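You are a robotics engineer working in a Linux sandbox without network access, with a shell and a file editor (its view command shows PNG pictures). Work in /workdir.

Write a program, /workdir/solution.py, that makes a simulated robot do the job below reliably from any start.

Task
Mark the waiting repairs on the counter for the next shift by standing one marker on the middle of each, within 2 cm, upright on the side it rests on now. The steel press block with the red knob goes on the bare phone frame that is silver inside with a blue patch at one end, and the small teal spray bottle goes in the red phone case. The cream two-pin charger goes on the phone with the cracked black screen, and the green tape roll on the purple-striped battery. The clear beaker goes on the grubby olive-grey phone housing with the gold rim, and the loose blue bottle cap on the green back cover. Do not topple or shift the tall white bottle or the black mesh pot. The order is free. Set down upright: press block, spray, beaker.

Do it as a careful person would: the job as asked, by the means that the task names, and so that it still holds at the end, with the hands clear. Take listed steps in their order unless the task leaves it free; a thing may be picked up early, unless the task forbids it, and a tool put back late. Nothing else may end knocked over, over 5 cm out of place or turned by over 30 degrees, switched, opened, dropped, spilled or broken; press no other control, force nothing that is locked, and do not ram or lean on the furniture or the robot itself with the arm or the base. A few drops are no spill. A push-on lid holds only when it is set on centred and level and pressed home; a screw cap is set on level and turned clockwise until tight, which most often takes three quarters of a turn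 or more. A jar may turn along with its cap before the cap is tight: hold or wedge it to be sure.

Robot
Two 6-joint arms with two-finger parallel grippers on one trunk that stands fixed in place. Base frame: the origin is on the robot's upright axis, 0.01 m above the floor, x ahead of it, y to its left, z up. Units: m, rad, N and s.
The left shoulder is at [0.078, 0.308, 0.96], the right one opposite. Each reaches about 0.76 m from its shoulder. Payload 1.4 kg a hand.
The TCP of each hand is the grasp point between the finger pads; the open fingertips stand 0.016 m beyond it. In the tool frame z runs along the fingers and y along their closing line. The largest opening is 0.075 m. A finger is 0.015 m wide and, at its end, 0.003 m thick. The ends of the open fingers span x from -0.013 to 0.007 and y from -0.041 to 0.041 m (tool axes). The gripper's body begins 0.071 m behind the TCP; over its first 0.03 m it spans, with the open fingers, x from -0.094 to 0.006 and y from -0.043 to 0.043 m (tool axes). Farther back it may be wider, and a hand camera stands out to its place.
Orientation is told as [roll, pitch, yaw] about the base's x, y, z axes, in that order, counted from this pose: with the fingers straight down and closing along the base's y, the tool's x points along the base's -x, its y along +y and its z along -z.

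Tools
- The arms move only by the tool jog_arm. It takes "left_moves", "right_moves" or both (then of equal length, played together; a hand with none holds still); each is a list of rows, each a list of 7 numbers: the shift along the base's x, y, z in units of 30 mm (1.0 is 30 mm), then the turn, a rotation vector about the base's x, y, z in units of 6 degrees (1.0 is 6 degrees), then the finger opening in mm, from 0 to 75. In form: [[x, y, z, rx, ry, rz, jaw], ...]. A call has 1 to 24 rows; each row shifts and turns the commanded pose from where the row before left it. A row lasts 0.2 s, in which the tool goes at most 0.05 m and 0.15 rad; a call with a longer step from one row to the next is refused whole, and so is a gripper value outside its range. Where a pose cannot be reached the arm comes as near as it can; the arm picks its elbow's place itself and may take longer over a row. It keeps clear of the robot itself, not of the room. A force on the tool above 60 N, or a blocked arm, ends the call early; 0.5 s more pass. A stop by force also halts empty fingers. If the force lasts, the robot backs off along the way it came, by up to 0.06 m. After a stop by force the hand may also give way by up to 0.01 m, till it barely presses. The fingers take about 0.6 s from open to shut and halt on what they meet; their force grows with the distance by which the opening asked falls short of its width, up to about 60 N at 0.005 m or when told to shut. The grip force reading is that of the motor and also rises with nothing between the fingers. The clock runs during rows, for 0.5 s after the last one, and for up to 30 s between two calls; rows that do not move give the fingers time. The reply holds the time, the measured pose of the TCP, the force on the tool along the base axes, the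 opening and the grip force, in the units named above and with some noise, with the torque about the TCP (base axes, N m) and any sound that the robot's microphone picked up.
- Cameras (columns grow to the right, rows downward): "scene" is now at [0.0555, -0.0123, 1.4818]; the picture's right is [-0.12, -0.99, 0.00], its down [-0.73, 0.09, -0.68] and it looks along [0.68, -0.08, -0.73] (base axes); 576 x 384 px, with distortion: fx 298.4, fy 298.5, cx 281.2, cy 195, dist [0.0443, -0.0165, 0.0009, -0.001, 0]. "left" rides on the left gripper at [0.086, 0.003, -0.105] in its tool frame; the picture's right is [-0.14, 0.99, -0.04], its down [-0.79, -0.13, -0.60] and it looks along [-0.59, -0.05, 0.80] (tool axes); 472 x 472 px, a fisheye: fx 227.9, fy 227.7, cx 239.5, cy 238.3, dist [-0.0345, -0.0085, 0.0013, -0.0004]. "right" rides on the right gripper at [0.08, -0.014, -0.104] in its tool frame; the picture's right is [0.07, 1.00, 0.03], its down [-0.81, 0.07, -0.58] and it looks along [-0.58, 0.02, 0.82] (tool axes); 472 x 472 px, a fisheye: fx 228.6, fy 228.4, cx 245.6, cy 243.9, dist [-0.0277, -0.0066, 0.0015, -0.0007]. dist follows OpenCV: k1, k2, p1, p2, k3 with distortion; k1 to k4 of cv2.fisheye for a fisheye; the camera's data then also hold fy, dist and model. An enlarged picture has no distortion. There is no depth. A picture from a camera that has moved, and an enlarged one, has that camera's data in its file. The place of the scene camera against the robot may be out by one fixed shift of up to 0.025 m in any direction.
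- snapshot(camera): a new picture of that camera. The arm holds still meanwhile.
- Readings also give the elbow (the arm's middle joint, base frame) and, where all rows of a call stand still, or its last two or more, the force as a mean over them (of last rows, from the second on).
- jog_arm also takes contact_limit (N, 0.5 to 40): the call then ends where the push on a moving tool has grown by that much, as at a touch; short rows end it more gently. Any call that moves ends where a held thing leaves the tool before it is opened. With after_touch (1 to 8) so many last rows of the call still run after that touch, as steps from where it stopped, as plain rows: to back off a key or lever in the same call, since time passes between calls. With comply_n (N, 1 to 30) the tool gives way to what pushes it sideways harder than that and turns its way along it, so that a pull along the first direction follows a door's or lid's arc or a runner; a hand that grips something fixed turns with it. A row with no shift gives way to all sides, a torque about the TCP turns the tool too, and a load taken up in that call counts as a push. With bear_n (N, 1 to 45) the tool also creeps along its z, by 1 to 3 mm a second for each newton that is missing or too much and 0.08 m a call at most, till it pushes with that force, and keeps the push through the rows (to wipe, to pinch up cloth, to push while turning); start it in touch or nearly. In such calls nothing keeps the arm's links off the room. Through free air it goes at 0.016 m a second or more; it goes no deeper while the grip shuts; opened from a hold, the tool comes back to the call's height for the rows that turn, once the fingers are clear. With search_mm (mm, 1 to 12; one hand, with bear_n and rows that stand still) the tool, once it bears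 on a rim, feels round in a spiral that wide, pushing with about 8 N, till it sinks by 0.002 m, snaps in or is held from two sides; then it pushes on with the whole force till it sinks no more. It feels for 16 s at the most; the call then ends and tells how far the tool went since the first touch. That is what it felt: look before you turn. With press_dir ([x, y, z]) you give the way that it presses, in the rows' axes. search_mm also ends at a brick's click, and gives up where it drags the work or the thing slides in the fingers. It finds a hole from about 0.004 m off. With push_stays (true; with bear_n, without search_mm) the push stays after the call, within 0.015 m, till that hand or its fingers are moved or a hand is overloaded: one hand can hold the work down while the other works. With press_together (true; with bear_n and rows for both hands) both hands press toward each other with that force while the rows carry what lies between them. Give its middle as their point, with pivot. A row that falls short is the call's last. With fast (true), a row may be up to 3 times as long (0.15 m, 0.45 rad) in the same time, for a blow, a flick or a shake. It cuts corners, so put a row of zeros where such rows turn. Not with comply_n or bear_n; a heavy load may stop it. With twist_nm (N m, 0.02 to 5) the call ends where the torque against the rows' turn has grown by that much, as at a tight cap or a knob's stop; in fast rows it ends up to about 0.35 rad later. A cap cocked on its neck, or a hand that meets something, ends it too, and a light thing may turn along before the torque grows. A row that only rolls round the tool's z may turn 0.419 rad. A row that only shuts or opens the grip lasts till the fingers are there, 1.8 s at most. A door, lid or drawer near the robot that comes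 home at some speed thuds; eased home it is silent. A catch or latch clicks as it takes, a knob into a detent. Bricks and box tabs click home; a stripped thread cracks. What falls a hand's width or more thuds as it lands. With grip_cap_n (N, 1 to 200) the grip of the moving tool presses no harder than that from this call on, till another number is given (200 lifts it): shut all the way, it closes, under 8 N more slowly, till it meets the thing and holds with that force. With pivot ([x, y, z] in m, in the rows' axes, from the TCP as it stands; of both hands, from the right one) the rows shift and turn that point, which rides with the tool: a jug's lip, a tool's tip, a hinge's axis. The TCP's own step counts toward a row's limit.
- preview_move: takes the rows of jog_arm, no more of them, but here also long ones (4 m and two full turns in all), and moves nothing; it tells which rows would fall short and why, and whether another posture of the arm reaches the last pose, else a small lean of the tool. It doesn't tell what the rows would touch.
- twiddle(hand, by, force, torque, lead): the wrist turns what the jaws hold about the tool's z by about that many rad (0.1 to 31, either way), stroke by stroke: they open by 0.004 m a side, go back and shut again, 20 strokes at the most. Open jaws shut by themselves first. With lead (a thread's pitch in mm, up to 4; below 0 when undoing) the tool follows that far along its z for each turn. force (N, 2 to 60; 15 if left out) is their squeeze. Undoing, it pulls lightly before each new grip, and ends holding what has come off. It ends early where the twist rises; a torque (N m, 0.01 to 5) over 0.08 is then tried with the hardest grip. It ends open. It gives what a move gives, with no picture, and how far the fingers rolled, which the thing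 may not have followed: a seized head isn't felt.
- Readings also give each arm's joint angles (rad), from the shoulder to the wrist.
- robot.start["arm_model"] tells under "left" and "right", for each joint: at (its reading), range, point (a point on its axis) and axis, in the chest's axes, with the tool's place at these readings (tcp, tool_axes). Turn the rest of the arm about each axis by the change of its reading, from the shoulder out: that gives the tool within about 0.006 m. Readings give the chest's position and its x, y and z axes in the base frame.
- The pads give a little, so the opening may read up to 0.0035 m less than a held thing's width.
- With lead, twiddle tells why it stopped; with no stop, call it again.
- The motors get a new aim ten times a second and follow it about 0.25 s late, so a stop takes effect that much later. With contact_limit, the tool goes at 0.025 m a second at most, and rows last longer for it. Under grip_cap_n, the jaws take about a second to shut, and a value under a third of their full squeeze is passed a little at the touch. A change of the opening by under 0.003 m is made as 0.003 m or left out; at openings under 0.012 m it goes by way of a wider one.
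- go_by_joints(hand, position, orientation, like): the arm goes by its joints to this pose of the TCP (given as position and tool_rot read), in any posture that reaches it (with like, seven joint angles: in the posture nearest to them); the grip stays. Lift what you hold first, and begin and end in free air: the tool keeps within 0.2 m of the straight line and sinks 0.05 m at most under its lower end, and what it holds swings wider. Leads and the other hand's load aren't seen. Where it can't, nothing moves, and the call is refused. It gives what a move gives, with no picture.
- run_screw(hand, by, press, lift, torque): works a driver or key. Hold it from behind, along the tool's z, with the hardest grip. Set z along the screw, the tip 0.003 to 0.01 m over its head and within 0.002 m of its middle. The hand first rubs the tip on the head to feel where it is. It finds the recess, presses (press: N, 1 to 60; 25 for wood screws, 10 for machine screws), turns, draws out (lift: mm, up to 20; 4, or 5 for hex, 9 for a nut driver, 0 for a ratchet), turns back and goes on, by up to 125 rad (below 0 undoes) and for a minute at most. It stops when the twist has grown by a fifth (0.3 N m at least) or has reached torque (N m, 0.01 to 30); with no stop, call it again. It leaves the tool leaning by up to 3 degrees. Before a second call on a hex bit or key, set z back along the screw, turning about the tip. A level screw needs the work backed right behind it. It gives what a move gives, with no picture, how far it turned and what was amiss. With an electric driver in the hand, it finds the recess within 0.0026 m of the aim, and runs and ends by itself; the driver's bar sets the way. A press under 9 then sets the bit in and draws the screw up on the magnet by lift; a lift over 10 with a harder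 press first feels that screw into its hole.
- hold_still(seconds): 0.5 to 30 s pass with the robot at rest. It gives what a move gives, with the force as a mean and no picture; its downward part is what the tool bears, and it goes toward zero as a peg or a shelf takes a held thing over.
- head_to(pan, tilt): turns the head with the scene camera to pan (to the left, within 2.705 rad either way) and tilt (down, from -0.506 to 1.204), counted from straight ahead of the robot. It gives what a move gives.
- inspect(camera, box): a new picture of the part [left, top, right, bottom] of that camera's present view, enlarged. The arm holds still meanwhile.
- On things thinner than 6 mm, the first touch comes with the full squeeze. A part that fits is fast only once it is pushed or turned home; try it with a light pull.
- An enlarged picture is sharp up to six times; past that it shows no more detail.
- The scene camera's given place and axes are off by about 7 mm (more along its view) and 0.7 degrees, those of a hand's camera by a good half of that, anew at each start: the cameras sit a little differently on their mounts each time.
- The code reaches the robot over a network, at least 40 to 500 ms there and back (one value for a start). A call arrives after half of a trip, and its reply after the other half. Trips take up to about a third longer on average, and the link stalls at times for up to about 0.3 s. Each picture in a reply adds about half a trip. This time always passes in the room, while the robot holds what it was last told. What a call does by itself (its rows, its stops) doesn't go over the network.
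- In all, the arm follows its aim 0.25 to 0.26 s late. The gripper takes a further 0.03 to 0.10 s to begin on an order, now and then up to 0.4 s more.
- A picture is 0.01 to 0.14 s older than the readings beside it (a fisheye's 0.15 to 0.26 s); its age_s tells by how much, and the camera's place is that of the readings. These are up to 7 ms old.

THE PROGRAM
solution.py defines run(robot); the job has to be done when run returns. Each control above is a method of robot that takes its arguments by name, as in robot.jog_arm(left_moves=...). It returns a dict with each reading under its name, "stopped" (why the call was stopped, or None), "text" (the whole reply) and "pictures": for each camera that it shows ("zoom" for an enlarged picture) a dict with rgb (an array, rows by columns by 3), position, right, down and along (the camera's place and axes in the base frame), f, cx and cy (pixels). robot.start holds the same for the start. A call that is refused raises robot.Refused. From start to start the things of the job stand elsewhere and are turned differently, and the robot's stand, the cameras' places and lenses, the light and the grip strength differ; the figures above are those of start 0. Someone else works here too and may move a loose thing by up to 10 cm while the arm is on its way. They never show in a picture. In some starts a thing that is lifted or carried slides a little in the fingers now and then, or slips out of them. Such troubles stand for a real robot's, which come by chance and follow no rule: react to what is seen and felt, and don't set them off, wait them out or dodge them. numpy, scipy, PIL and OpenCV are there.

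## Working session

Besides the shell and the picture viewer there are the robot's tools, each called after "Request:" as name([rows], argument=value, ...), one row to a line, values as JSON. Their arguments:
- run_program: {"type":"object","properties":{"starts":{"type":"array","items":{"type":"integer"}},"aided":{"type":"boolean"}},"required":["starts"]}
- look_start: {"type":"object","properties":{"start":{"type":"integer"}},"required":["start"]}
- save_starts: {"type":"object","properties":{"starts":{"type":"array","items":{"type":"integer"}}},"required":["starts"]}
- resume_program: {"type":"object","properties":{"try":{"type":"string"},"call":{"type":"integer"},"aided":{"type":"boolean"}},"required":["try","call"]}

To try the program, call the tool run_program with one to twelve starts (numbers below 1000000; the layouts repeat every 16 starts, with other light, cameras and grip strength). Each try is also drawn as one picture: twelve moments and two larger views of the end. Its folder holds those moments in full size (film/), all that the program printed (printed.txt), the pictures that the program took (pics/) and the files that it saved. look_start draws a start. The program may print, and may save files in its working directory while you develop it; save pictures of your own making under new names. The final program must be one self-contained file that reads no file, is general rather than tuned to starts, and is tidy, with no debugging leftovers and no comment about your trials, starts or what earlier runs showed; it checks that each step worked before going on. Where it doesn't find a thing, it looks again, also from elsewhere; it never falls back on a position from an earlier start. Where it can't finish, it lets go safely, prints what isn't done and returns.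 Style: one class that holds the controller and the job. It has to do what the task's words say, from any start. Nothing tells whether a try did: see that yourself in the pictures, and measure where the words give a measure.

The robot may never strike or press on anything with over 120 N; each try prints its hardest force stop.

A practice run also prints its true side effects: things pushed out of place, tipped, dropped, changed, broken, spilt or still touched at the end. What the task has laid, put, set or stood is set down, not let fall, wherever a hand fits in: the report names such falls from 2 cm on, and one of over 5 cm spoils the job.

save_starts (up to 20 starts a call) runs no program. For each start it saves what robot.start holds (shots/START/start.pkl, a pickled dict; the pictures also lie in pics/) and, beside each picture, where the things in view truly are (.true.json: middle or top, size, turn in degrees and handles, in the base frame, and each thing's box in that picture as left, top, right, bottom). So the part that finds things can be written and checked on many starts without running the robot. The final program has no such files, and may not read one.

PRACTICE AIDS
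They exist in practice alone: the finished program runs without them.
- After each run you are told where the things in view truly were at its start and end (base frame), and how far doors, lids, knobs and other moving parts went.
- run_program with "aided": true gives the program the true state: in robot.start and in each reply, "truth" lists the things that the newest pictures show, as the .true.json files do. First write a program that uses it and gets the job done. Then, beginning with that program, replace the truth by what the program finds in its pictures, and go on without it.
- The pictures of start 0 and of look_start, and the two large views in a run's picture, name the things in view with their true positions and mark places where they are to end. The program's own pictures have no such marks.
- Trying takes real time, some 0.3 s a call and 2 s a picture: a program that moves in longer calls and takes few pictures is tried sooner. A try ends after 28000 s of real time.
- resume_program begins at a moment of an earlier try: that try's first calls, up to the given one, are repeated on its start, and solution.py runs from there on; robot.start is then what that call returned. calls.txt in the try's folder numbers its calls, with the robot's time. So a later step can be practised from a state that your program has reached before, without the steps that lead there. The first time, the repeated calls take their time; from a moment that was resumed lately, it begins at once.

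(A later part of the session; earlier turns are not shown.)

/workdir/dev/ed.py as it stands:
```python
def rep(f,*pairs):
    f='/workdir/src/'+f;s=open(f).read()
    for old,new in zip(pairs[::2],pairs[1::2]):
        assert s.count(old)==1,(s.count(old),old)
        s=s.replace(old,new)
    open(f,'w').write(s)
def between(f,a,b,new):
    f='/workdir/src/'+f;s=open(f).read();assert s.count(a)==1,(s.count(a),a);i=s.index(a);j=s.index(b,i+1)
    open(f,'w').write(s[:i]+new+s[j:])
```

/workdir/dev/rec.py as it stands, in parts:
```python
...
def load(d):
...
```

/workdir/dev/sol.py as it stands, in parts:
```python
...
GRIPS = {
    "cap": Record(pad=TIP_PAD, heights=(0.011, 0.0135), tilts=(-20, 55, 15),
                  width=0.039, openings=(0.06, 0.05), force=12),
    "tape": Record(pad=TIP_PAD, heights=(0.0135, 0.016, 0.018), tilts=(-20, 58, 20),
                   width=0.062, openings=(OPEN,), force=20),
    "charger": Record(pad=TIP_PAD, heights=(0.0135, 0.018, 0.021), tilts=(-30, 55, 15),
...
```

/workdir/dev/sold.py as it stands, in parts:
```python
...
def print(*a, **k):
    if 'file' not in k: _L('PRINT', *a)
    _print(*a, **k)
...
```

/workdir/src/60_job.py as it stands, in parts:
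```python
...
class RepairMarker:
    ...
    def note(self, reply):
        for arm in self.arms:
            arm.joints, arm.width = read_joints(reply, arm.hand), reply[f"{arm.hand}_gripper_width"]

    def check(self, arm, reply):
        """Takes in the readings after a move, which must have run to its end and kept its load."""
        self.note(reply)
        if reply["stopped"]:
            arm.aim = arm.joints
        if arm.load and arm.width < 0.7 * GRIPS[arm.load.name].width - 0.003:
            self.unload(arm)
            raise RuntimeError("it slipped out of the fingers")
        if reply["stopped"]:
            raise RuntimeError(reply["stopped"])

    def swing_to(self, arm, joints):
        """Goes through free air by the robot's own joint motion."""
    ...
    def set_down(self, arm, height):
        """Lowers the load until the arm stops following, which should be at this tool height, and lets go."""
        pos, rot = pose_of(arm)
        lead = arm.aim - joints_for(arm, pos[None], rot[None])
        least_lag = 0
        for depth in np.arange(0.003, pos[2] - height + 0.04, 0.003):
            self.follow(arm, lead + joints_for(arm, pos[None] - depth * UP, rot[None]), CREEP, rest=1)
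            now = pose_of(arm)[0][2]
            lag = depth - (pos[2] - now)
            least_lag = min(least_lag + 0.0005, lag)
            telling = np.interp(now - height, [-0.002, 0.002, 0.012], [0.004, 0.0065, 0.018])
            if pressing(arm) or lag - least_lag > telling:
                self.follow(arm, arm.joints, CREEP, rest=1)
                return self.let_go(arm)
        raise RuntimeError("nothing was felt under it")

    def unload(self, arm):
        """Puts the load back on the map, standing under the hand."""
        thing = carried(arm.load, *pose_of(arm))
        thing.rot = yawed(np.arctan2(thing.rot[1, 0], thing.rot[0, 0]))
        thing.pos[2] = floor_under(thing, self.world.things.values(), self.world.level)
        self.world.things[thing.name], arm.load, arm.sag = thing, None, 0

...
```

Request:
run_program(starts=[1016,1017,1018,1019,1020,1021,1022,1023])

```text
start 1016: the program ran to its end; ended at 467 s after 282 calls; force stops 0; side effects: none; picture: runs/025_start1016/film.png
truly, at the start (base frame, m): display press block middle [0.529, 0.171, 0.823], turned -162.0 degrees; blue phone frame middle [0.629, 0.173, 0.802], turned 12.0 degrees; water bottle cap middle [0.507, -0.21, 0.806], turned -92.0 degrees; phone back cover middle [0.519, -0.296, 0.801], turned -95.0 degrees; insulating tape middle [0.668, -0.295, 0.807], turned 88.0 degrees; purple-striped phone battery middle [0.661, -0.161, 0.8], turned -171.0 degrees; phone charger middle [0.408, -0.226, 0.81], turned -95.0 degrees; cracked phone middle [0.496, -0.004, 0.802], turned -84.0 degrees; screen cleaner spray middle [0.478, 0.068, 0.859], turned 116.0 degrees; phone case middle [0.641, -0.009, 0.803], turned 12.0 degrees; lab beaker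 middle [0.417, 0.16, 0.845], turned 7.0 degrees; old phone housing middle [0.427, 0.347, 0.801], turned -180.0 degrees; distilled water bottle middle [0.816, -0.033, 0.885], turned -84.0 degrees; pen pot middle [0.673, 0.406, 0.846], turned 9.0 degrees; phone back cover middle [0.515, -0.12, 0.813], turned 92.0 degrees; spray button middle [0.478, 0.068, 0.933], slid to -0.0 (shut 0.0, open 0.005)
truly, at the end (base frame, m): display press block middle [0.632, 0.173, 0.83], turned -157.0 degrees; blue phone frame middle [0.632, 0.172, 0.802], turned 12.0 degrees; water bottle cap middle [0.521, -0.298, 0.812], turned -86.0 degrees; phone back cover middle [0.519, -0.296, 0.801], turned -95.0 degrees; insulating tape middle [0.661, -0.162, 0.812], turned 83.0 degrees; purple-striped phone battery middle [0.661, -0.161, 0.8], turned -171.0 degrees; phone charger middle [0.49, -0.007, 0.818], turned -162.0 degrees; cracked phone middle [0.496, -0.004, 0.802], turned -84.0 degrees; screen cleaner spray middle [0.644, -0.01, 0.861], turned 103.0 degrees; phone case middle [0.643, -0.009, 0.803], turned 12.0 degrees; lab beaker middle [0.432, 0.35, 0.848], turned 52.0 degrees; old phone housing middle [0.433, 0.348, 0.801], turned -180.0 degrees; distilled water bottle middle [0.816, -0.033, 0.885], turned -84.0 degrees; pen pot middle [0.673, 0.406, 0.846], turned 9.0 degrees; bubble wrap sheet middle [0.193, 0.718, 0.798], its own corners [[0.087, 0.773, 0.798], [0.1, 0.644, 0.798], [0.299, 0.663, 0.798], [0.286, 0.792, 0.798]], 100% lying open; dusting brush middle [0.444, 0.462, 0.711], turned -149.0 degrees
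truly, parts that move: spray button slides from 0 (shut) to 5 (open) mm: -0 at the start, -0 to -0 on the way, -0 at the end; charger power button slides from 0 (shut) to 3 (open) mm: -0 at the start, -0 to -0 on the way, -0 at the end; drawer lock turns from 0 (shut) to 90 (open) degrees: -0 at the start, -0 to -0 on the way, -0 at the end
All six markers stand on their repairs.

start 1017: the program ran to its end; ended at 417 s after 268 calls; force stops 0; side effects: none; picture: runs/025_start1017/film.png
truly, at the start (base frame, m): display press block middle [0.548, 0.124, 0.832], turned 96.0 degrees; blue phone frame middle [0.646, 0.147, 0.811], turned 169.0 degrees; water bottle cap middle [0.523, -0.268, 0.815], turned -50.0 degrees; phone back cover middle [0.532, -0.353, 0.81], turned -92.0 degrees; insulating tape middle [0.672, -0.34, 0.817], turned 164.0 degrees; purple-striped phone battery middle [0.679, -0.225, 0.809], turned 84.0 degrees; phone charger middle [0.436, -0.268, 0.819], turned -86.0 degrees; cracked phone middle [0.519, -0.058, 0.811], turned -95.0 degrees; screen cleaner spray middle [0.476, 0.05, 0.869], turned 17.0 degrees; phone case middle [0.66, -0.067, 0.812], turned 0.0 degrees; lab beaker middle [0.464, 0.14, 0.855], turned -73.0 degrees; old phone housing middle [0.475, 0.29, 0.811], turned 178.0 degrees; distilled water bottle middle [0.839, -0.11, 0.895], turned -130.0 degrees; pen pot middle [0.74, 0.352, 0.853], turned 28.0 degrees; spray button middle [0.476, 0.05, 0.942], slid to -0.0 (shut 0.0, open 0.005); phone back cover middle [0.527, -0.171, 0.822], turned 87.0 degrees
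truly, at the end (base frame, m): display press block middle [0.649, 0.147, 0.837], turned 101.0 degrees; blue phone frame middle [0.646, 0.147, 0.811], turned 169.0 degrees; water bottle cap middle [0.532, -0.354, 0.821], turned -38.0 degrees; phone back cover middle [0.532, -0.353, 0.81], turned -92.0 degrees; insulating tape middle [0.681, -0.224, 0.821], turned 149.0 degrees; purple-striped phone battery middle [0.68, -0.225, 0.809], turned 84.0 degrees; phone charger middle [0.516, -0.058, 0.827], turned -170.0 degrees; cracked phone middle [0.519, -0.058, 0.811], turned -95.0 degrees; screen cleaner spray middle [0.659, -0.068, 0.87], turned -8.0 degrees; phone case middle [0.66, -0.067, 0.812], turned 0.0 degrees; lab beaker middle [0.473, 0.292, 0.858], turned -18.0 degrees; old phone housing middle [0.475, 0.289, 0.811], turned 178.0 degrees; distilled water bottle middle [0.839, -0.11, 0.895], turned -130.0 degrees; pen pot middle [0.74, 0.352, 0.853], turned 28.0 degrees; crumpled clear wrapper middle [0.105, 0.66, 0.814], its own corners [[0.041, 0.707, 0.815], [0.083, 0.641, 0.84], [0.171, 0.613, 0.814], [0.126, 0.669, 0.835]], 80% lying open; display flex cable middle [0.209, 0.66, 0.808], turned -90.0 degrees
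truly, parts that move: spray button slides from 0 (shut) to 5 (open) mm: -0 at the start, -0 to -0 on the way, -0 at the end; charger power button slides from 0 (shut) to 3 (open) mm: -0 at the start, -0 to -0 on the way, -0 at the end; drawer lock turns from 0 (shut) to 90 (open) degrees: -0 at the start, -0 to -0 on the way, -0 at the end; pull-out work tray slides from 0 (shut) to 318 (open) mm: 0 at the start, 0 to 0 on the way, 0 at the end
All six markers stand on their repairs.

start 1018: the program ran to its end; ended at 469 s after 283 calls; force stops 0; side effects: none; picture: runs/025_start1018/film.png
truly, at the start (base frame, m): display press block middle [0.54, 0.224, 0.825], turned -111.0 degrees; blue phone frame middle [0.631, 0.214, 0.803], turned 7.0 degrees; water bottle cap middle [0.514, -0.173, 0.808], turned -72.0 degrees; phone back cover middle [0.525, -0.259, 0.803], turned -83.0 degrees; insulating tape middle [0.663, -0.29, 0.809], turned -80.0 degrees; purple-striped phone battery middle [0.676, -0.12, 0.802], turned 5.0 degrees; phone charger middle [0.443, -0.179, 0.812], turned -85.0 degrees; cracked phone middle [0.503, 0.035, 0.804], turned -90.0 degrees; screen cleaner spray middle [0.438, 0.135, 0.861], turned 30.0 degrees; phone case middle [0.644, 0.03, 0.805], turned 3.0 degrees; lab beaker middle [0.428, 0.272, 0.847], turned -160.0 degrees; old phone housing middle [0.439, 0.419, 0.803], turned -73.0 degrees; distilled water bottle middle [0.811, -0.005, 0.887], turned -61.0 degrees; pen pot middle [0.612, 0.364, 0.85], turned -177.0 degrees; spray button middle [0.438, 0.135, 0.935], slid to -0.0 (shut 0.0, open 0.005); phone back cover middle [0.516, -0.08, 0.814], turned 90.0 degrees
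truly, at the end (base frame, m): display press block middle [0.638, 0.215, 0.83], turned -103.0 degrees; blue phone frame middle [0.638, 0.215, 0.803], turned 6.0 degrees; water bottle cap middle [0.527, -0.259, 0.814], turned -19.0 degrees; phone back cover middle [0.525, -0.259, 0.803], turned -83.0 degrees; insulating tape middle [0.683, -0.117, 0.814], turned -32.0 degrees; purple-striped phone battery middle [0.676, -0.12, 0.802], turned 5.0 degrees; phone charger middle [0.502, 0.036, 0.82], turned -155.0 degrees; cracked phone middle [0.503, 0.035, 0.804], turned -90.0 degrees; screen cleaner spray middle [0.644, 0.031, 0.862], turned 6.0 degrees; phone case middle [0.644, 0.03, 0.804], turned 3.0 degrees; lab beaker middle [0.445, 0.422, 0.85], turned -135.0 degrees; old phone housing middle [0.439, 0.419, 0.803], turned -73.0 degrees; distilled water bottle middle [0.811, -0.005, 0.887], turned -61.0 degrees; pen pot middle [0.612, 0.364, 0.85], turned -177.0 degrees; bubble wrap sheet middle [0.231, 0.771, 0.8], its own corners [[0.128, 0.831, 0.8], [0.134, 0.701, 0.8], [0.334, 0.711, 0.8], [0.328, 0.841, 0.8]], 100% lying open; drawer key middle [0.517, -0.393, 0.801], turned -15.0 degrees
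truly, parts that move: spray button slides from 0 (shut) to 5 (open) mm: -0 at the start, -0 to -0 on the way, -0 at the end; charger power button slides from 0 (shut) to 3 (open) mm: -0 at the start, -0 to -0 on the way, -0 at the end; drawer lock turns from 0 (shut) to 90 (open) degrees: -0 at the start, -0 to -0 on the way, -0 at the end; pull-out work tray slides from 0 (shut) to 318 (open) mm: 0 at the start, 0 to 0 on the way, 0 at the end
All six markers stand on their repairs.

start 1019: the program ran to its end; ended at 457 s after 292 calls; force stops 0; side effects: none; picture: runs/025_start1019/film.png
truly, at the start (base frame, m): display press block middle [0.561, 0.087, 0.824], turned -10.0 degrees; blue phone frame middle [0.657, 0.115, 0.803], turned 2.0 degrees; water bottle cap middle [0.524, -0.268, 0.807], turned -35.0 degrees; phone back cover middle [0.526, -0.365, 0.802], turned -76.0 degrees; insulating tape middle [0.657, -0.374, 0.809], turned 159.0 degrees; purple-striped phone battery middle [0.689, -0.225, 0.802], turned 16.0 degrees; phone charger middle [0.466, -0.272, 0.811], turned -85.0 degrees; cracked phone middle [0.517, -0.058, 0.804], turned -92.0 degrees; screen cleaner spray middle [0.478, 0.027, 0.861], turned 29.0 degrees; phone case middle [0.662, -0.08, 0.804], turned 9.0 degrees; lab beaker middle [0.458, 0.111, 0.847], turned -66.0 degrees; old phone housing middle [0.56, 0.261, 0.803], turned 84.0 degrees; distilled water bottle middle [0.85, -0.12, 0.887], turned 55.0 degrees; pen pot middle [0.586, 0.369, 0.846], turned -123.0 degrees; spray button middle [0.478, 0.027, 0.934], slid to -0.0 (shut 0.0, open 0.005); square brass spacer middle [0.14, 0.606, 0.802], turned -10.0 degrees
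truly, at the end (base frame, m): display press block middle [0.666, 0.113, 0.83], turned -3.0 degrees; blue phone frame middle [0.657, 0.115, 0.803], turned 2.0 degrees; water bottle cap middle [0.525, -0.365, 0.813], turned -37.0 degrees; phone back cover middle [0.526, -0.365, 0.802], turned -76.0 degrees; insulating tape middle [0.688, -0.227, 0.813], turned 153.0 degrees; purple-striped phone battery middle [0.689, -0.225, 0.802], turned 16.0 degrees; phone charger middle [0.51, -0.059, 0.82], turned -166.0 degrees; cracked phone middle [0.517, -0.058, 0.804], turned -92.0 degrees; screen cleaner spray middle [0.662, -0.082, 0.862], turned 12.0 degrees; phone case middle [0.662, -0.08, 0.804], turned 9.0 degrees; lab beaker middle [0.562, 0.259, 0.85], turned -10.0 degrees; old phone housing middle [0.56, 0.26, 0.803], turned 84.0 degrees; distilled water bottle middle [0.85, -0.12, 0.887], turned 55.0 degrees; pen pot middle [0.586, 0.369, 0.846], turned -123.0 degrees; crumpled clear wrapper middle [0.107, 0.65, 0.806], its own corners [[0.042, 0.697, 0.807], [0.085, 0.629, 0.833], [0.173, 0.605, 0.806], [0.128, 0.66, 0.827]], 80% lying open; display flex cable middle [0.213, 0.653, 0.8], turned -90.0 degrees
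truly, parts that move: spray button slides from 0 (shut) to 5 (open) mm: -0 at the start, -0 to -0 on the way, -0 at the end; drawer lock turns from 0 (shut) to 90 (open) degrees: -0 at the start, -0 to -0 on the way, -0 at the end; top drawer slides from 0 (shut) to 320 (open) mm: 0 at the start, 0 to 0 on the way, 0 at the end; pull-out work tray slides from 0 (shut) to 318 (open) mm: 0 at the start, 0 to 0 on the way, 0 at the end
tape: something has been moved
All six markers stand on their repairs.

start 1020: the program ran to its end; ended at 607 s after 349 calls; force stops 0; side effects: none; picture: runs/025_start1020/film.png
truly, at the start (base frame, m): display press block middle [0.571, 0.137, 0.82], turned -93.0 degrees; blue phone frame middle [0.652, 0.18, 0.799], turned 2.0 degrees; water bottle cap middle [0.502, -0.193, 0.803], turned -126.0 degrees; phone back cover middle [0.517, -0.29, 0.798], turned -95.0 degrees; insulating tape middle [0.659, -0.297, 0.805], turned 164.0 degrees; purple-striped phone battery middle [0.67, -0.156, 0.798], turned -2.0 degrees; phone charger middle [0.426, -0.208, 0.807], turned -70.0 degrees; cracked phone middle [0.497, 0.002, 0.799], turned -86.0 degrees; screen cleaner spray middle [0.505, 0.095, 0.857], turned -85.0 degrees; phone case middle [0.645, -0.004, 0.8], turned 9.0 degrees; lab beaker middle [0.451, 0.195, 0.843], turned 37.0 degrees; old phone housing middle [0.587, 0.369, 0.799], turned -103.0 degrees; distilled water bottle middle [0.838, -0.048, 0.883], turned 29.0 degrees; pen pot middle [0.79, 0.4, 0.842], turned 10.0 degrees; phone back cover middle [0.516, -0.106, 0.809], turned 86.0 degrees; flat display box middle [0.519, -0.102, 0.801], turned -93.0 degrees
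truly, at the end (base frame, m): display press block middle [0.656, 0.18, 0.823], turned -95.0 degrees; blue phone frame middle [0.652, 0.18, 0.799], turned 2.0 degrees; water bottle cap middle [0.52, -0.292, 0.809], turned -120.0 degrees; phone back cover middle [0.517, -0.29, 0.798], turned -95.0 degrees; insulating tape middle [0.671, -0.153, 0.809], turned 160.0 degrees; purple-striped phone battery middle [0.67, -0.155, 0.798], turned -2.0 degrees; phone charger middle [0.507, 0.008, 0.816], turned 14.0 degrees; cracked phone middle [0.497, 0.002, 0.799], turned -86.0 degrees; screen cleaner spray middle [0.645, -0.003, 0.858], turned -90.0 degrees; phone case middle [0.645, -0.004, 0.8], turned 9.0 degrees; lab beaker middle [0.596, 0.367, 0.846], turned 43.0 degrees; old phone housing middle [0.587, 0.369, 0.799], turned -103.0 degrees; distilled water bottle middle [0.838, -0.048, 0.883], turned 29.0 degrees; pen pot middle [0.79, 0.4, 0.842], turned 10.0 degrees; crumpled clear wrapper middle [0.11, 0.731, 0.802], its own corners [[0.047, 0.78, 0.803], [0.088, 0.713, 0.828], [0.174, 0.683, 0.802], [0.131, 0.739, 0.823]], 80% lying open; display flex cable middle [0.216, 0.733, 0.796], turned -91.0 degrees
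truly, parts that move: spray button slides from 0 (shut) to 5 (open) mm: -0 at the start, -0 to -0 on the way, -0 at the end; charger power button slides from 0 (shut) to 3 (open) mm: -0 at the start, -0 to -0 on the way, -0 at the end; drawer lock turns from 0 (shut) to 90 (open) degrees: -0 at the start, -0 to -0 on the way, -0 at the end; top drawer slides from 0 (shut) to 320 (open) mm: 0 at the start, 0 to 0 on the way, 0 at the end; pull-out work tray slides from 0 (shut) to 318 (open) mm: 0 at the start, 0 to 0 on the way, 0 at the end
beaker: something has been moved
tape: stopped in row 6 (right hand): the held thing left the tool; the commanded pose is now the measured one
tape: it slipped out of the fingers
All six markers stand on their repairs.

start 1021: the program ran to its end; ended at 461 s after 279 calls; force stops 0; side effects: none; picture: runs/025_start1021/film.png
truly, at the start (base frame, m): display press block middle [0.586, 0.134, 0.83], turned 128.0 degrees; blue phone frame middle [0.688, 0.152, 0.808], turned -8.0 degrees; water bottle cap middle [0.496, -0.213, 0.813], turned -79.0 degrees; phone back cover middle [0.491, -0.312, 0.808], turned -91.0 degrees; insulating tape middle [0.623, -0.363, 0.814], turned -104.0 degrees; purple-striped phone battery middle [0.674, -0.198, 0.807], turned -20.0 degrees; phone charger middle [0.416, -0.216, 0.817], turned -102.0 degrees; cracked phone middle [0.522, -0.005, 0.809], turned -97.0 degrees; screen cleaner spray middle [0.456, 0.09, 0.866], turned 162.0 degrees; phone case middle [0.666, -0.046, 0.81], turned -4.0 degrees; lab beaker middle [0.485, 0.197, 0.852], turned -163.0 degrees; old phone housing middle [0.505, 0.294, 0.808], turned 105.0 degrees; distilled water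 bottle middle [0.836, -0.109, 0.892], turned 73.0 degrees; pen pot middle [0.647, 0.317, 0.857], turned 106.0 degrees; phone back cover middle [0.521, -0.126, 0.819], turned 81.0 degrees; spray button middle [0.456, 0.09, 0.94], slid to -0.0 (shut 0.0, open 0.005)
truly, at the end (base frame, m): display press block middle [0.694, 0.152, 0.836], turned 132.0 degrees; blue phone frame middle [0.688, 0.152, 0.808], turned -8.0 degrees; water bottle cap middle [0.495, -0.311, 0.819], turned -97.0 degrees; phone back cover middle [0.491, -0.312, 0.808], turned -91.0 degrees; insulating tape middle [0.678, -0.197, 0.819], turned -69.0 degrees; purple-striped phone battery middle [0.674, -0.198, 0.807], turned -20.0 degrees; phone charger middle [0.52, -0.008, 0.825], turned -139.0 degrees; cracked phone middle [0.522, -0.005, 0.809], turned -97.0 degrees; screen cleaner spray middle [0.666, -0.043, 0.867], turned 144.0 degrees; phone case middle [0.666, -0.046, 0.809], turned -4.0 degrees; lab beaker middle [0.512, 0.296, 0.855], turned -152.0 degrees; old phone housing middle [0.505, 0.293, 0.808], turned 105.0 degrees; distilled water bottle middle [0.836, -0.109, 0.892], turned 73.0 degrees; pen pot middle [0.647, 0.317, 0.857], turned 106.0 degrees; square brass spacer middle [0.216, 0.696, 0.807], turned -16.0 degrees; charging board middle [0.201, 0.724, 0.806], turned -36.0 degrees
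truly, parts that move: spray button slides from 0 (shut) to 5 (open) mm: -0 at the start, -0 to -0 on the way, -0 at the end; charger power button slides from 0 (shut) to 3 (open) mm: -0 at the start, -0 to -0 on the way, -0 at the end; drawer lock turns from 0 (shut) to 90 (open) degrees: -0 at the start, -0 to -0 on the way, -0 at the end
All six markers stand on their repairs.

start 1022: the program ran to its end; ended at 495 s after 279 calls; force stops 0; side effects: none; picture: runs/025_start1022/film.png
truly, at the start (base frame, m): display press block middle [0.542, 0.136, 0.83], turned -118.0 degrees; blue phone frame middle [0.642, 0.11, 0.809], turned -9.0 degrees; water bottle cap middle [0.467, -0.255, 0.813], turned -61.0 degrees; phone back cover middle [0.454, -0.344, 0.808], turned -92.0 degrees; insulating tape middle [0.611, -0.351, 0.814], turned -139.0 degrees; purple-striped phone battery middle [0.636, -0.222, 0.807], turned 2.0 degrees; phone charger middle [0.397, -0.261, 0.817], turned -103.0 degrees; cracked phone middle [0.469, -0.043, 0.809], turned 85.0 degrees; screen cleaner spray middle [0.437, 0.056, 0.866], turned 2.0 degrees; phone case middle [0.627, -0.076, 0.81], turned 1.0 degrees; lab beaker middle [0.446, 0.127, 0.852], turned -127.0 degrees; old phone housing middle [0.585, 0.322, 0.808], turned 178.0 degrees; distilled water bottle middle [0.772, -0.127, 0.892], turned -152.0 degrees; pen pot middle [0.743, 0.377, 0.852], turned 51.0 degrees; spray button middle [0.437, 0.056, 0.94], slid to -0.0 (shut 0.0, open 0.005); phone back cover middle [0.484, -0.169, 0.819], turned 83.0 degrees
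truly, at the end (base frame, m): display press block middle [0.652, 0.105, 0.835], turned -120.0 degrees; blue phone frame middle [0.652, 0.106, 0.809], turned -10.0 degrees; water bottle cap middle [0.455, -0.344, 0.819], turned -73.0 degrees; phone back cover middle [0.454, -0.344, 0.808], turned -92.0 degrees; insulating tape middle [0.638, -0.221, 0.819], turned -128.0 degrees; purple-striped phone battery middle [0.636, -0.222, 0.807], turned 2.0 degrees; phone charger middle [0.466, -0.044, 0.825], turned -157.0 degrees; cracked phone middle [0.469, -0.043, 0.809], turned 85.0 degrees; screen cleaner spray middle [0.631, -0.076, 0.868], turned -21.0 degrees; phone case middle [0.628, -0.075, 0.81], turned 1.0 degrees; lab beaker middle [0.587, 0.328, 0.855], turned -61.0 degrees; old phone housing middle [0.587, 0.322, 0.808], turned 177.0 degrees; distilled water bottle middle [0.772, -0.127, 0.892], turned -152.0 degrees; pen pot middle [0.743, 0.377, 0.852], turned 51.0 degrees; display flex cable middle [0.236, 0.687, 0.806], turned -95.0 degrees; bubble wrap sheet middle [0.31, 0.712, 0.805], its own corners [[0.215, 0.785, 0.805], [0.205, 0.655, 0.805], [0.404, 0.64, 0.805], [0.414, 0.769, 0.805]], 100% lying open
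truly, parts that move: spray button slides from 0 (shut) to 5 (open) mm: -0 at the start, -0 to -0 on the way, -0 at the end; charger power button slides from 0 (shut) to 3 (open) mm: -0 at the start, -0 to -0 on the way, -0 at the end; drawer lock turns from 0 (shut) to 90 (open) degrees: -0 at the start, -0 to -0 on the way, -0 at the end; pull-out work tray slides from 0 (shut) to 318 (open) mm: 0 at the start, 0 to 0 on the way, 0 at the end
All six markers stand on their repairs.

start 1023: the program ran to its end; ended at 492 s after 286 calls; force stops 0; side effects: none; picture: runs/025_start1023/film.png
truly, at the start (base frame, m): display press block middle [0.591, 0.197, 0.816], turned 92.0 degrees; blue phone frame middle [0.672, 0.172, 0.794], turned -9.0 degrees; water bottle cap middle [0.512, -0.207, 0.799], turned -69.0 degrees; phone back cover middle [0.509, -0.283, 0.794], turned -75.0 degrees; insulating tape middle [0.662, -0.249, 0.8], turned 36.0 degrees; purple-striped phone battery middle [0.684, -0.159, 0.793], turned -7.0 degrees; phone charger middle [0.445, -0.216, 0.803], turned -91.0 degrees; cracked phone middle [0.516, 0.008, 0.795], turned -86.0 degrees; screen cleaner spray middle [0.47, 0.093, 0.852], turned -132.0 degrees; phone case middle [0.665, -0.013, 0.796], turned -2.0 degrees; lab beaker middle [0.493, 0.193, 0.838], turned 13.0 degrees; old phone housing middle [0.48, 0.39, 0.794], turned -145.0 degrees; distilled water bottle middle [0.87, -0.06, 0.878], turned 117.0 degrees; pen pot middle [0.66, 0.327, 0.84], turned -18.0 degrees; spray button middle [0.47, 0.093, 0.926], slid to -0.0 (shut 0.0, open 0.005); phone back cover middle [0.527, -0.113, 0.805], turned 85.0 degrees
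truly, at the end (base frame, m): display press block middle [0.677, 0.172, 0.819], turned 84.0 degrees; blue phone frame middle [0.676, 0.171, 0.794], turned -9.0 degrees; water bottle cap middle [0.515, -0.281, 0.805], turned -87.0 degrees; phone back cover middle [0.509, -0.283, 0.794], turned -75.0 degrees; insulating tape middle [0.684, -0.157, 0.805], turned 54.0 degrees; purple-striped phone battery middle [0.684, -0.159, 0.793], turned -7.0 degrees; phone charger middle [0.514, 0.008, 0.811], turned -144.0 degrees; cracked phone middle [0.516, 0.008, 0.795], turned -86.0 degrees; screen cleaner spray middle [0.671, -0.012, 0.853], turned -156.0 degrees; phone case middle [0.666, -0.013, 0.795], turned -2.0 degrees; lab beaker middle [0.483, 0.391, 0.841], turned 39.0 degrees; old phone housing middle [0.485, 0.392, 0.794], turned -144.0 degrees; distilled water bottle middle [0.87, -0.06, 0.878], turned 117.0 degrees; pen pot middle [0.66, 0.327, 0.84], turned -18.0 degrees; square brass spacer middle [0.168, 0.687, 0.793], turned -12.0 degrees; crumpled clear wrapper middle [0.137, 0.733, 0.797], its own corners [[0.074, 0.781, 0.798], [0.115, 0.715, 0.824], [0.202, 0.685, 0.797], [0.158, 0.742, 0.818]], 80% lying open
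truly, parts that move: spray button slides from 0 (shut) to 5 (open) mm: -0 at the start, -0 to -0 on the way, -0 at the end; drawer lock turns from 0 (shut) to 90 (open) degrees: -0 at the start, -0 to -0 on the way, -0 at the end; pull-out work tray slides from 0 (shut) to 318 (open) mm: 0 at the start, 0 to 0 on the way, 0 at the end
All six markers stand on their repairs.
```

View /workdir/runs/025_start1020/film.png

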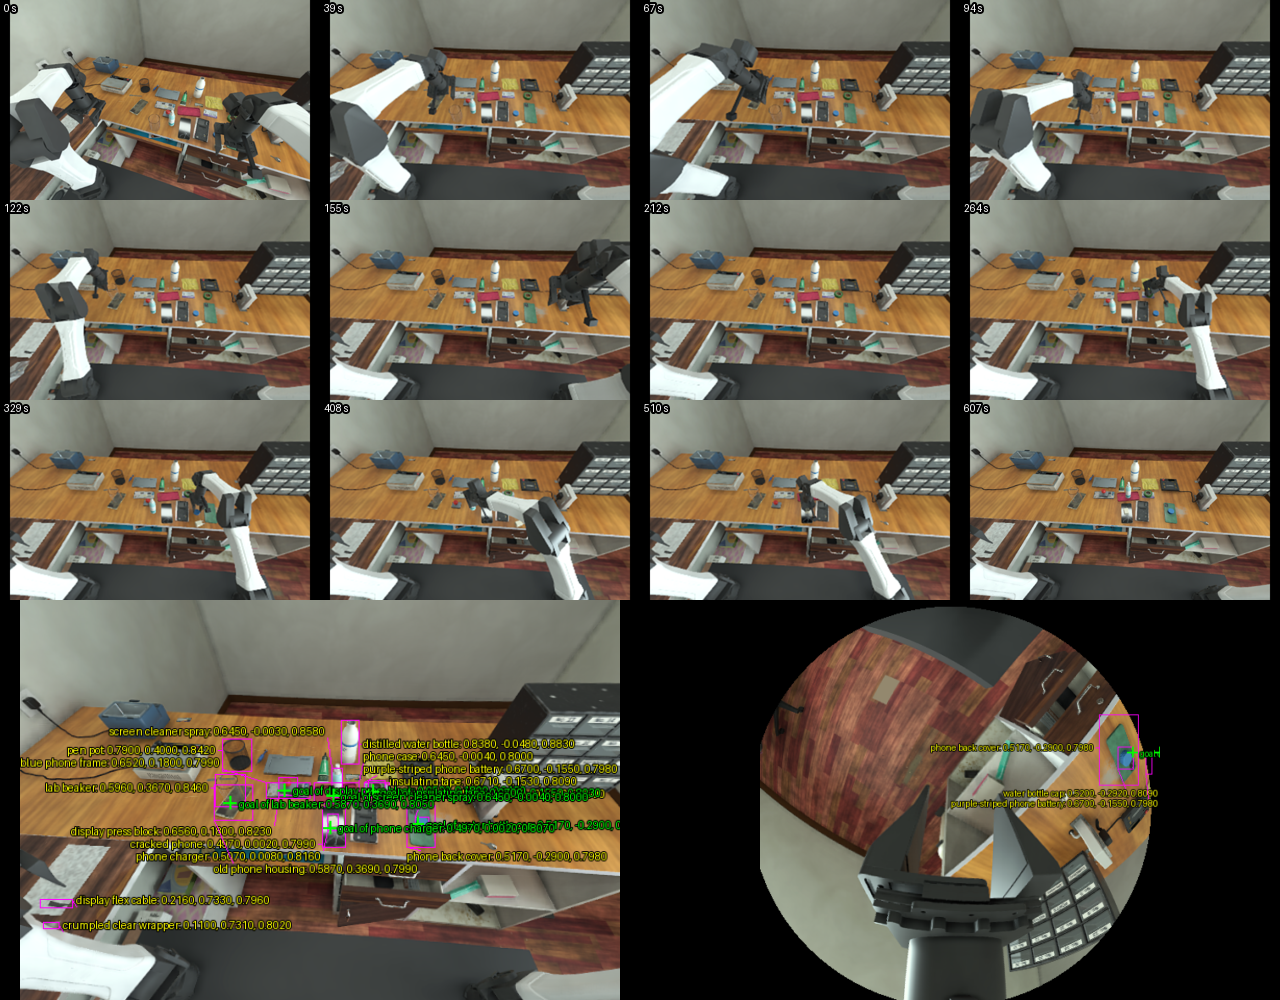

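```bash
cd /workdir && cp solution.py dev/solution_v5_16of16.py && grep -n -i "left the\|stopped" runs/025_start1020/calls.txt | cut -c1-200; sed -n 85,112p runs/025_start1020/calls.txt | cut -c1-170; ls runs/025_start1020/pics | wc -l
```

```text
85 148.0 s inspect
86 148.5 s inspect
87 148.9 s inspect
88 149.3 s inspect
89 149.7 s inspect
90 150.1 s inspect
91 155.2 s go_by_joints
92 156.6 s jog_arm
93 157.0 s snapshot
94 162.2 s jog_arm
95 162.5 s snapshot
96 167.9 s jog_arm
97 168.3 s snapshot
98 170.9 s jog_arm
99 172.5 s jog_arm
100 175.0 s jog_arm
101 175.2 s snapshot
102 177.7 s jog_arm
103 179.1 s jog_arm
104 180.5 s jog_arm
105 182.0 s jog_arm
106 183.4 s jog_arm
107 186.2 s jog_arm
108 188.2 s jog_arm
109 190.3 s jog_arm
110 191.7 s jog_arm
111 193.1 s jog_arm
112 194.5 s jog_arm
236
```

```bash
cd /workdir && sed -n 112,128p runs/025_start1020/calls.txt | cut -c1-170; ls runs/025_start1020/pics/*.png | sed -n 30,52p | xargs -n1 basename | tr '\n' ' '; cat dev/hooks.py | head -90
```

```text
112 194.5 s jog_arm
113 194.8 s snapshot
114 197.7 s jog_arm
115 200.8 s jog_arm
116 202.6 s jog_arm
117 205.8 s jog_arm
118 208.6 s jog_arm
119 210.4 s go_by_joints
120 210.7 s inspect
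121 211.1 s inspect
122 211.5 s inspect
123 211.9 s inspect
124 212.3 s inspect
125 212.8 s inspect
126 217.6 s go_by_joints
127 219.0 s jog_arm
128 219.3 s snapshot
074_left.png 077_left.png 099_left.png 104_zoom.png 105_zoom.png 106_zoom.png 107_zoom.png 108_zoom.png 109_zoom.png 113_right.png 115_right.png 118_right.png 122_right.png 136_right.png 144_zoom.png 145_zoom.png 146_zoom.png 148_zoom.png 149_zoom.png 150_zoom.png 153_right.png 156_right.png 158_right.png 

# ======================= DEV HOOKS =======================
import pickle as _pk, time as _tm, traceback as _tb, os as _os
np.set_printoptions(precision=1, suppress=True, linewidth=250)
_D = Record(calls=[], log=None, n=0, truth={}, me=None, out='.', depth=0)
_NAMES={'display press block':'block','blue phone frame':'frame','water bottle cap':'cap','phone back cover':'cover','insulating tape':'tape','purple-striped phone battery':'battery','phone charger':'charger','cracked phone':'phone','screen cleaner spray':'spray','phone case':'case','lab beaker':'beaker','old phone housing':'housing','distilled water bottle':'bottle','pen pot':'pot','flat display box':'box'}
def _L(*a):
    print(f'[{len(_D.calls)}]', *a, file=_D.log); _D.log.flush()
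def _draw(view, things, tag, crop=None):
    im = (view.rgb * (0.55 + 0.45 * view.shown[..., None])).astype(np.uint8)
    things = list(things)
    for t in things:
        for s in outline(view, t, things):
            for u, v in project(view, s.points):
                cv2.circle(im, (int(round(u)), int(round(v))), 0, (0, 255, 255), -1)
    im = im[350:1000, 100:1400] if view.fisheye is None else im[::-1, ::-1]
    cv2.imwrite(f'{_D.out}/o{len(_D.calls):03d}_{tag}.png', im[..., ::-1])
class _Tap:
    def __init__(s, robot): s._r = robot; s.start = robot.start; s.Refused = robot.Refused
    def __getattr__(s, name):
        def call(**kw):
            try: r = getattr(s._r, name)(**kw)
            except s.Refused as e:
                _D.calls.append(1); _pk.dump((name, kw, str(e)), _D.rec); _L('REFUSED', name, e); raise
            _D.calls.append(1); _pk.dump((name, kw, dict(r)), _D.rec); _D.rec.flush()
            if 't' in r: _D.last = r
            for t in r.get('truth') or []:
                if t['name'] in _NAMES and 'yaw' in t and t['centre'][2] > 0.77 - 9 * (_NAMES[t['name']] in JOBS) and not (t['name'] == 'phone back cover' and t.get('tilt', 0) > 90): _D.truth[_NAMES[t['name']]] = t
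            if r.get('stopped'): _L('STOPPED', r['stopped'])
            extra = [l for l in r.get('text', '').split('\n') if l and not l.startswith(('t:', 'left_', 'right_', 'chest', 'head', 'left joints', 'right joints'))]
            if extra and name in ('jog_arm', 'go_by_joints'): _L('   TEXT', ' | '.join(extra)[:300])
            return r
        return call
def _st(arm):
    p, R = pose_of(arm); w = _D.me.world
    lag = forward(arm.hand, np.reshape(arm.aim, (1, 6)))[0][0] - forward(arm.hand, arm.joints[None])[0][0]
    s = f"{arm.hand[0]} at{(p - w.level * UP) * 1e3} lag{lag * 1e3} w{arm.width * 1e3:.1f} g{_D.last[arm.hand + '_grip_force']} F{np.array(_D.last[arm.hand + '_wrist_force'])} el{arm.joints[2]:.2f}"
    if arm.load:
        t = carried(arm.load, p, R); s += f" foot{(t.pos[2] - w.level) * 1e3:.1f} tilt{np.degrees(np.arccos(min(1, t.rot[2, 2]))):.1f}"
    return s
def _wrap(obj, name, after=None, before=None):
    space = obj if isinstance(obj, dict) else None
    f = space[name] if space else getattr(obj, name)
    def g(*a, **k):
        if before: before(*a, **k)
        r = f(*a, **k)
        if after: after(r, *a, **k)
        return r
    if space: space[name] = g
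    else: setattr(obj, name, g)
def _a_register(r, view, things, pivot, freedom, focus=None, *a, **k):
    v, sup = r; R = v.axes.T @ view.axes
    _L('  reg', focus, 'd', (v.pos + R @ (pivot - view.pos) - pivot) * 1e3, np.degrees(turn_vector(R)), 'sd', freedom[:3] * 1e3, ' '.join(f'{k[:3]}{x * 100:.0f}' for k, x in sorted(sup.items())))
    _draw(v, things, 'reg_' + str(focus))
def _a_refine(r, view, thing, *a, **k):
    if view.fisheye is not None: _L('  refine', thing.name, (r.pos - thing.pos) * 1e3, f'sup{r.support:.2f} sc{r.score:.2f}')
def _a_align(r, view, stretches, *a, **k):
    me = _D.me
    if stretches and any(view.pos is arm.lens for arm in me.arms):
        _L('  inhand', r[0][:3] * 1e3, np.degrees(r[0][3:6]), r[1])
def _a_load(r, me, arm, view):
    _draw(changed(view, shown=view.shown * 0 + 1), [arm.load], 'load'); t = _D.truth.get(arm.load.name)
    _L('  load', _st(arm), '' if t is None else f"TRUE foot {(t['foot_top_z'][0] - _D.truth['case']['foot_top_z'][0]) * 1e3:.0f} tilt {t.get('tilt')}")
def _a_head(r, *a, **k): _D.head = r
def _a_survey(r, me, *a, **k):
    T = me.world.things
    _L('SURVEY', f'cpu{_tm.process_time():.0f} mem{__import__("resource").getrusage(0).ru_maxrss >> 10} level {me.world.level:.4f}', 'missing', me.world.unseen, ' '.join(f"{n[:3]}{getattr(t, 'score', 0) * 100:.0f}/{getattr(t, 'support', 0) * 100:.0f}" for n, t in T.items()))
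    _L('   miss', ' '.join(f'{n[:3]}{me.miss(n) * 1e3:.0f}' for n in JOBS), 'TRUE' if _D.truth else '', ' '.join(f"{n[:3]}{np.hypot(*np.subtract(_D.truth[n]['centre'], _D.truth[j]['centre'])[:2]) * 1e3:.0f}" for n, j in JOBS.items() if n in _D.truth and j in _D.truth))
    _draw(_D.head, T.values(), 'survey')
def _a_plan(p, world, arms, name, *a, **k):
    hd = lambda R: np.degrees(np.arctan2(-R[0, 1], R[1, 1]))
    _L(' plan', name, None if p is None else f"{p.arm.hand} tilt{np.degrees(np.arcsin(-p.grasp.rot[2, 0])):.0f} h{hd(p.grasp.rot):.0f}>{hd(p.setting.rot):.0f} at{(p.grasp.pos - world.level * UP) * 1e3} open{p.grasp.opening} cost {p.grasp.cost:.1f},{p.setting.cost:.1f},{p.cost:.1f} err{np.degrees(p.arm.error[:6])}{p.arm.error[6:] * 1e3}")
_G = globals()
_wrap(_G, 'register', _a_register); _wrap(_G, 'refine', _a_refine); _wrap(_G, 'align', _a_align); _wrap(_G, 'best_plan', _a_plan)
_wrap(RepairMarker, 'follow', lambda r, me, arm, *a, **k: _L('    ', _st(arm)))
_wrap(RepairMarker, 'check_load', _a_load); _wrap(RepairMarker, 'head_view', _a_head); _wrap(RepairMarker, 'survey', _a_survey)
_wrap(RepairMarker, 'note', None, lambda me, *a: setattr(_D, 'me', me))
for _n in [n for n in vars(RepairMarker) if n not in ('__init__', 'note', 'follow', 'move', 'miss', 'hand_view', 'head_view', 'check_load', 'survey', 'look', 'swing_to', 'aim_for', 'park', 'check', 'worked', 'confirm', 'track', 'set_jaw', 'find_unseen', 'unload', 'next_plan', 'bring') and callable(vars(RepairMarker)[n])]:
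    _wrap(RepairMarker, _n, None, lambda me, *a, _n=_n, **k: _L(_n.upper() if _n in ('pick', 'deliver', 'withdraw') else '  ' + _n, *[x for x in a if isinstance(x, (str, float, int))]))
for _n in ('look', 'survey'):
    _wrap(RepairMarker, _n, None, lambda me, *a, _n=_n, **k: _pk.dump(('state', _n, (len(_D.calls), {k: v for k, v in vars(me).items() if k != 'robot'}, a, k)), _D.rec))
_wrap(RepairMarker, 'follow', lambda r, me, arm, *a, **k: _pk.dump(('lag', arm.hand, (arm.aim, arm.joints, arm.load and arm.load.name)), _D.rec))
_run = run
_print = print
def print(*a, **k):
    if 'file' not in k: _L('PRINT', *a)
    _print(*a, **k)
def run(robot, out='.'):
    _D.out = out; _D.log = open(out + '/log.txt', 'w'); _D.rec = open(out + '/rec.pkl' if out == '.' else _os.devnull, 'wb'); _D.calls.clear(); _D.last = robot.start
```

```bash
cd /workdir && grep -l "STOPPED" runs/*/log.txt; for f in $(grep -l "left the tool" runs/*/log.txt); do echo == $f; grep -B2 -A5 "STOPPED.*left the tool" $f | cut -c1-190; done | head -90; grep -l "slipped" runs/*/printed.txt
```

```text
runs/016_start64/log.txt
runs/016_start74/log.txt
runs/022_start84/log.txt
== runs/016_start64/log.txt
[805]   refine phone [  0.7 -11.3   0. ] sup0.78 sc0.73
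[805]   carry
[806] STOPPED stopped in row 6 (right hand): the held thing left the tool; the commanded pose is now the measured one
[806]    TEXT stopped in row 6 (right hand): the held thing left the tool; the commanded pose is now the measured one
[806] PRINT charger: it slipped out of the fingers
[806] WITHDRAW charger
[806]   let_go
[807]      r at[ 449.4 -219.3   61. ] lag[0. 0. 0.] w51.9 g0.1 F[-0.4 -0.8 -0.3] el1.65
== runs/016_start74/log.txt
[563] DELIVER
[563]   carry
[564] STOPPED stopped in row 7 (left hand): the held thing left the tool; the commanded pose is now the measured one
[564]    TEXT stopped in row 7 (left hand): the held thing left the tool; the commanded pose is now the measured one
[564] PRINT block: it slipped out of the fingers
[564] WITHDRAW block
[564]   let_go
[565]      l at[545.1 211.2  80.1] lag[ 0.3 -0.1  0.7] w56.1 g0.1 F[-3.6  0.7 -1. ] el1.46
== runs/022_start84/log.txt
[227]   reg frame d [0.8 0.6 1.2] [-0.1 -0.3 -0.2] sd [4.5 6.7 7.5] bat50 bot29 box100 cas91 fra100 hou100 pho95 pot85 spr56 tap79
[227]   carry
[228] STOPPED stopped in row 6 (left hand): the held thing left the tool; the commanded pose is now the measured one
[228]    TEXT stopped in row 6 (left hand): the held thing left the tool; the commanded pose is now the measured one
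[228] PRINT block: it slipped out of the fingers
[228] WITHDRAW block
[228]   let_go
[229]      l at[660.3 260.9  85.5] lag[0. 0. 0.] w56.1 g0.0 F[ 0.   0.3 -0.4] el1.06
runs/016_start64/printed.txt
runs/016_start67/printed.txt
runs/016_start71/printed.txt
runs/016_start74/printed.txt
runs/022_start84/printed.txt
runs/024_start1009/printed.txt
runs/025_start1020/printed.txt
```

```bash
cd /workdir && sed -n 90,130p dev/hooks.py; cat dev/rec.py; cat dev/sum.py | head -30
```

```text
    _D.out = out; _D.log = open(out + '/log.txt', 'w'); _D.rec = open(out + '/rec.pkl' if out == '.' else _os.devnull, 'wb'); _D.calls.clear(); _D.last = robot.start
    _pk.dump(dict(robot.start), _D.rec)
    try: _run(_Tap(robot))
    except Exception:
        _L(_tb.format_exc()); raise
_wrap(_G, 'slide_of', lambda r, *a, **k: r and _L('  SLIDE', round(r * 1e3, 1)))
_ES = []
_wrap(_G, 'edge_share', lambda r, *a: _ES.append(r))
_wrap(RepairMarker, 'rock_free', lambda r, *a: _L('  CLING' if len(_ES) > 57 else '  free', (100 * np.reshape(_ES, (-1, 19, 3)).max(2)).astype(int).tolist()), lambda *a: _ES.clear())
import pickle,sys,glob,numpy as np
sys.path.insert(0,'/workdir/dev')
np.set_printoptions(precision=1,suppress=True,linewidth=220)
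def load(d):
    f=open(f'/workdir/runs/{d}/rec.pkl','rb');start=pickle.load(f);calls=[];states=[];lags=[]
    while True:
        try: e=pickle.load(f)
        except Exception: break
        if e[0]=='state': states.append((e[1],*e[2]))
        elif e[0]=='lag': lags.append((e[1],*e[2]))
        else: calls.append(e)
    return start,calls,states,lags
class Fake:
    class Refused(Exception): pass
    def __init__(s,start,calls,at=0): s.start=start;s._c=calls;s._i=at
    def __getattr__(s,n):
        def call(**kw):
            name,k,r=s._c[s._i];assert name==n,(name,n,s._i);s._i+=1;return r
        return call
def me_at(S,start,calls,st):
    import copy
    kind,n,vars_,a,k=copy.deepcopy(st)
    me=S.RepairMarker(Fake(start,calls,n));blank=[vars(x) for x in me.arms];vars(me).update(vars_)
    for x,b in zip(me.arms,blank):
        for key in b: vars(x).setdefault(key,b[key])
    return me,a,k
def truth_at(start,calls,n):
    import data as D
    T={}
    for r in [start]+[c[2] for c in calls[:n]]:
        if isinstance(r,dict): T.update(D.truth([t for t in r.get('truth') or [] if 'yaw' in t and t['centre'][2]>0.77]))
    return T
import re,glob,sys,numpy as np
for f in sorted(x for a in sys.argv[1:] for x in glob.glob(f'/workdir/runs/{a}*/log.txt')):
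    L=open(f).read().split('\n');print('==',f.split('/')[3],[l for l in L if ' miss ' in l][-1].split('miss')[1],'picks',sum('PICK' in l for l in L))
    nm='';low={};tf=[]
    for l in L:
        m=re.match(r'\[(\d+)\] PICK (\w+)',l)
        if m: nm=m[2]+m[1]
        if re.search('CLING|PRINT|STOPPED|TEXT|REFUSED|Error|SLIDE',l) and 'All six' not in l: print('   ',nm,l[:230])
        m=re.search(r'lag\[(.*?)\]',l)
        if m: low[nm]=min(low.get(nm,0),float(m[1].split()[2]))
        m=re.match(r'\[(\d+)\].* foot(\S+) tilt(\S+) TRUE foot (\S+) tilt (\S+)',l)
        if m and (abs(float(m[2])-float(m[4]))>7 or float(m[4])<12 or float(m[5])>7): print('   ',nm,f'[{m[1]}] foot {m[2]}/{m[4]} tilt {m[3]}/{m[5]}')
    x={k:v for k,v in low.items() if v<-19}
    if x: print('    pressed',x)
```

```bash
cd /workdir/dev && python - <<'E'
from ed import rep
rep('60_job.py', """        self.note(reply)
        if reply["stopped"]:
            arm.aim = arm.joints
        if arm.load and arm.width < 0.7 * GRIPS[arm.load.name].width - 0.003:
            self.unload(arm)
            raise RuntimeError("it slipped out of the fingers")
        if reply["stopped"]:
            raise RuntimeError(reply["stopped"])
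""", """        self.note(reply)
        stop = reply["stopped"] or ""
        if stop:
            arm.aim = arm.joints
        if arm.load and ("left the tool" in stop or arm.width < 0.7 * GRIPS[arm.load.name].width - 0.003):
            self.unload(arm)
            raise RuntimeError("it slipped out of the fingers")
        if stop:
            raise RuntimeError(stop)
""",
"""            telling = np.interp(""", """            lag_at_touch = np.interp(""",
"""lag - least_lag > telling:""", """lag - least_lag > lag_at_touch:""")
E
cd /workdir && awk 'length>120 {print FILENAME": "FNR}' src/*.py; grep -n -B3 -A1 "^# -----" <(cat src/[0-9]*.py) | cut -c1-90
```

```text
14-UP = np.array([0.0, 0.0, 1.0])
15-
16-
17:# ---------------------------------------------------------------- geometry
18-
--
72-    return points[(np.abs(points[:, :2]) / [width, length]).max(1) > 0.499]
73-
74-
75:# ---------------------------------------------------------------- what the things look
76-# A model has convex parts, each with the colour that sets it off from its surroundings
--
198-    return np.min(gaps, 0) * thing.scale
199-
200-
201:# ---------------------------------------------------------------- pictures
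202-
--
305-    return view
306-
307-
308:# ---------------------------------------------------------------- fitting models to p
309-
--
584-        fits.append((seen_from(view, pivot, motion), support))
585-    return max(fits, key=lambda fit: sum(fit[1].values()))
586-
587:# ---------------------------------------------------------------- the arm and the gri
588-
--
757-    clock = np.r_[0, np.cumsum(rows + 1e-9)]
758-    return steps(np.interp(np.linspace(0, clock[-1], int(clock[-1]) + 2), clock, marks
759-
760:# ---------------------------------------------------------------- planning
761-# For each marker: the point of the pads that meets it (tool axes), the heights at whi
--
970-    return min(ways, key=lambda pair: pair[0])[1]
971-
972-
973:# ---------------------------------------------------------------- the controller and 
974-
```

```bash
cd /workdir && sed -i '1i\\' src/40_arm.py src/50_plan.py && sh dev/mk.sh && diff dev/solution_v5_16of16.py solution.py; python - <<'E'
import pickle,sys
sys.path.insert(0,'/workdir/dev')
import rec
s,calls,_,_=rec.load('022_start84')
print([(type(c[2]['stopped']),c[2]['stopped']) for c in calls if isinstance(c[2],dict) and c[2].get('stopped')])
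E
```

```text
586a587
> 
759a761
> 
1007c1009,1010
<         if reply["stopped"]:
---
>         stop = reply["stopped"] or ""
>         if stop:
1009c1012
<         if arm.load and arm.width < 0.7 * GRIPS[arm.load.name].width - 0.003:
---
>         if arm.load and ("left the tool" in stop or arm.width < 0.7 * GRIPS[arm.load.name].width - 0.003):
1012,1013c1015,1016
<         if reply["stopped"]:
<             raise RuntimeError(reply["stopped"])
---
>         if stop:
>             raise RuntimeError(stop)
1252,1253c1255,1256
<             telling = np.interp(now - height, [-0.002, 0.002, 0.012], [0.004, 0.0065, 0.018])
<             if pressing(arm) or lag - least_lag > telling:
---
>             lag_at_touch = np.interp(now - height, [-0.002, 0.002, 0.012], [0.004, 0.0065, 0.018])
>             if pressing(arm) or lag - least_lag > lag_at_touch:
[(<class 'str'>, 'stopped in row 6 (left hand): the held thing left the tool; the commanded pose is now the measured one')]
```

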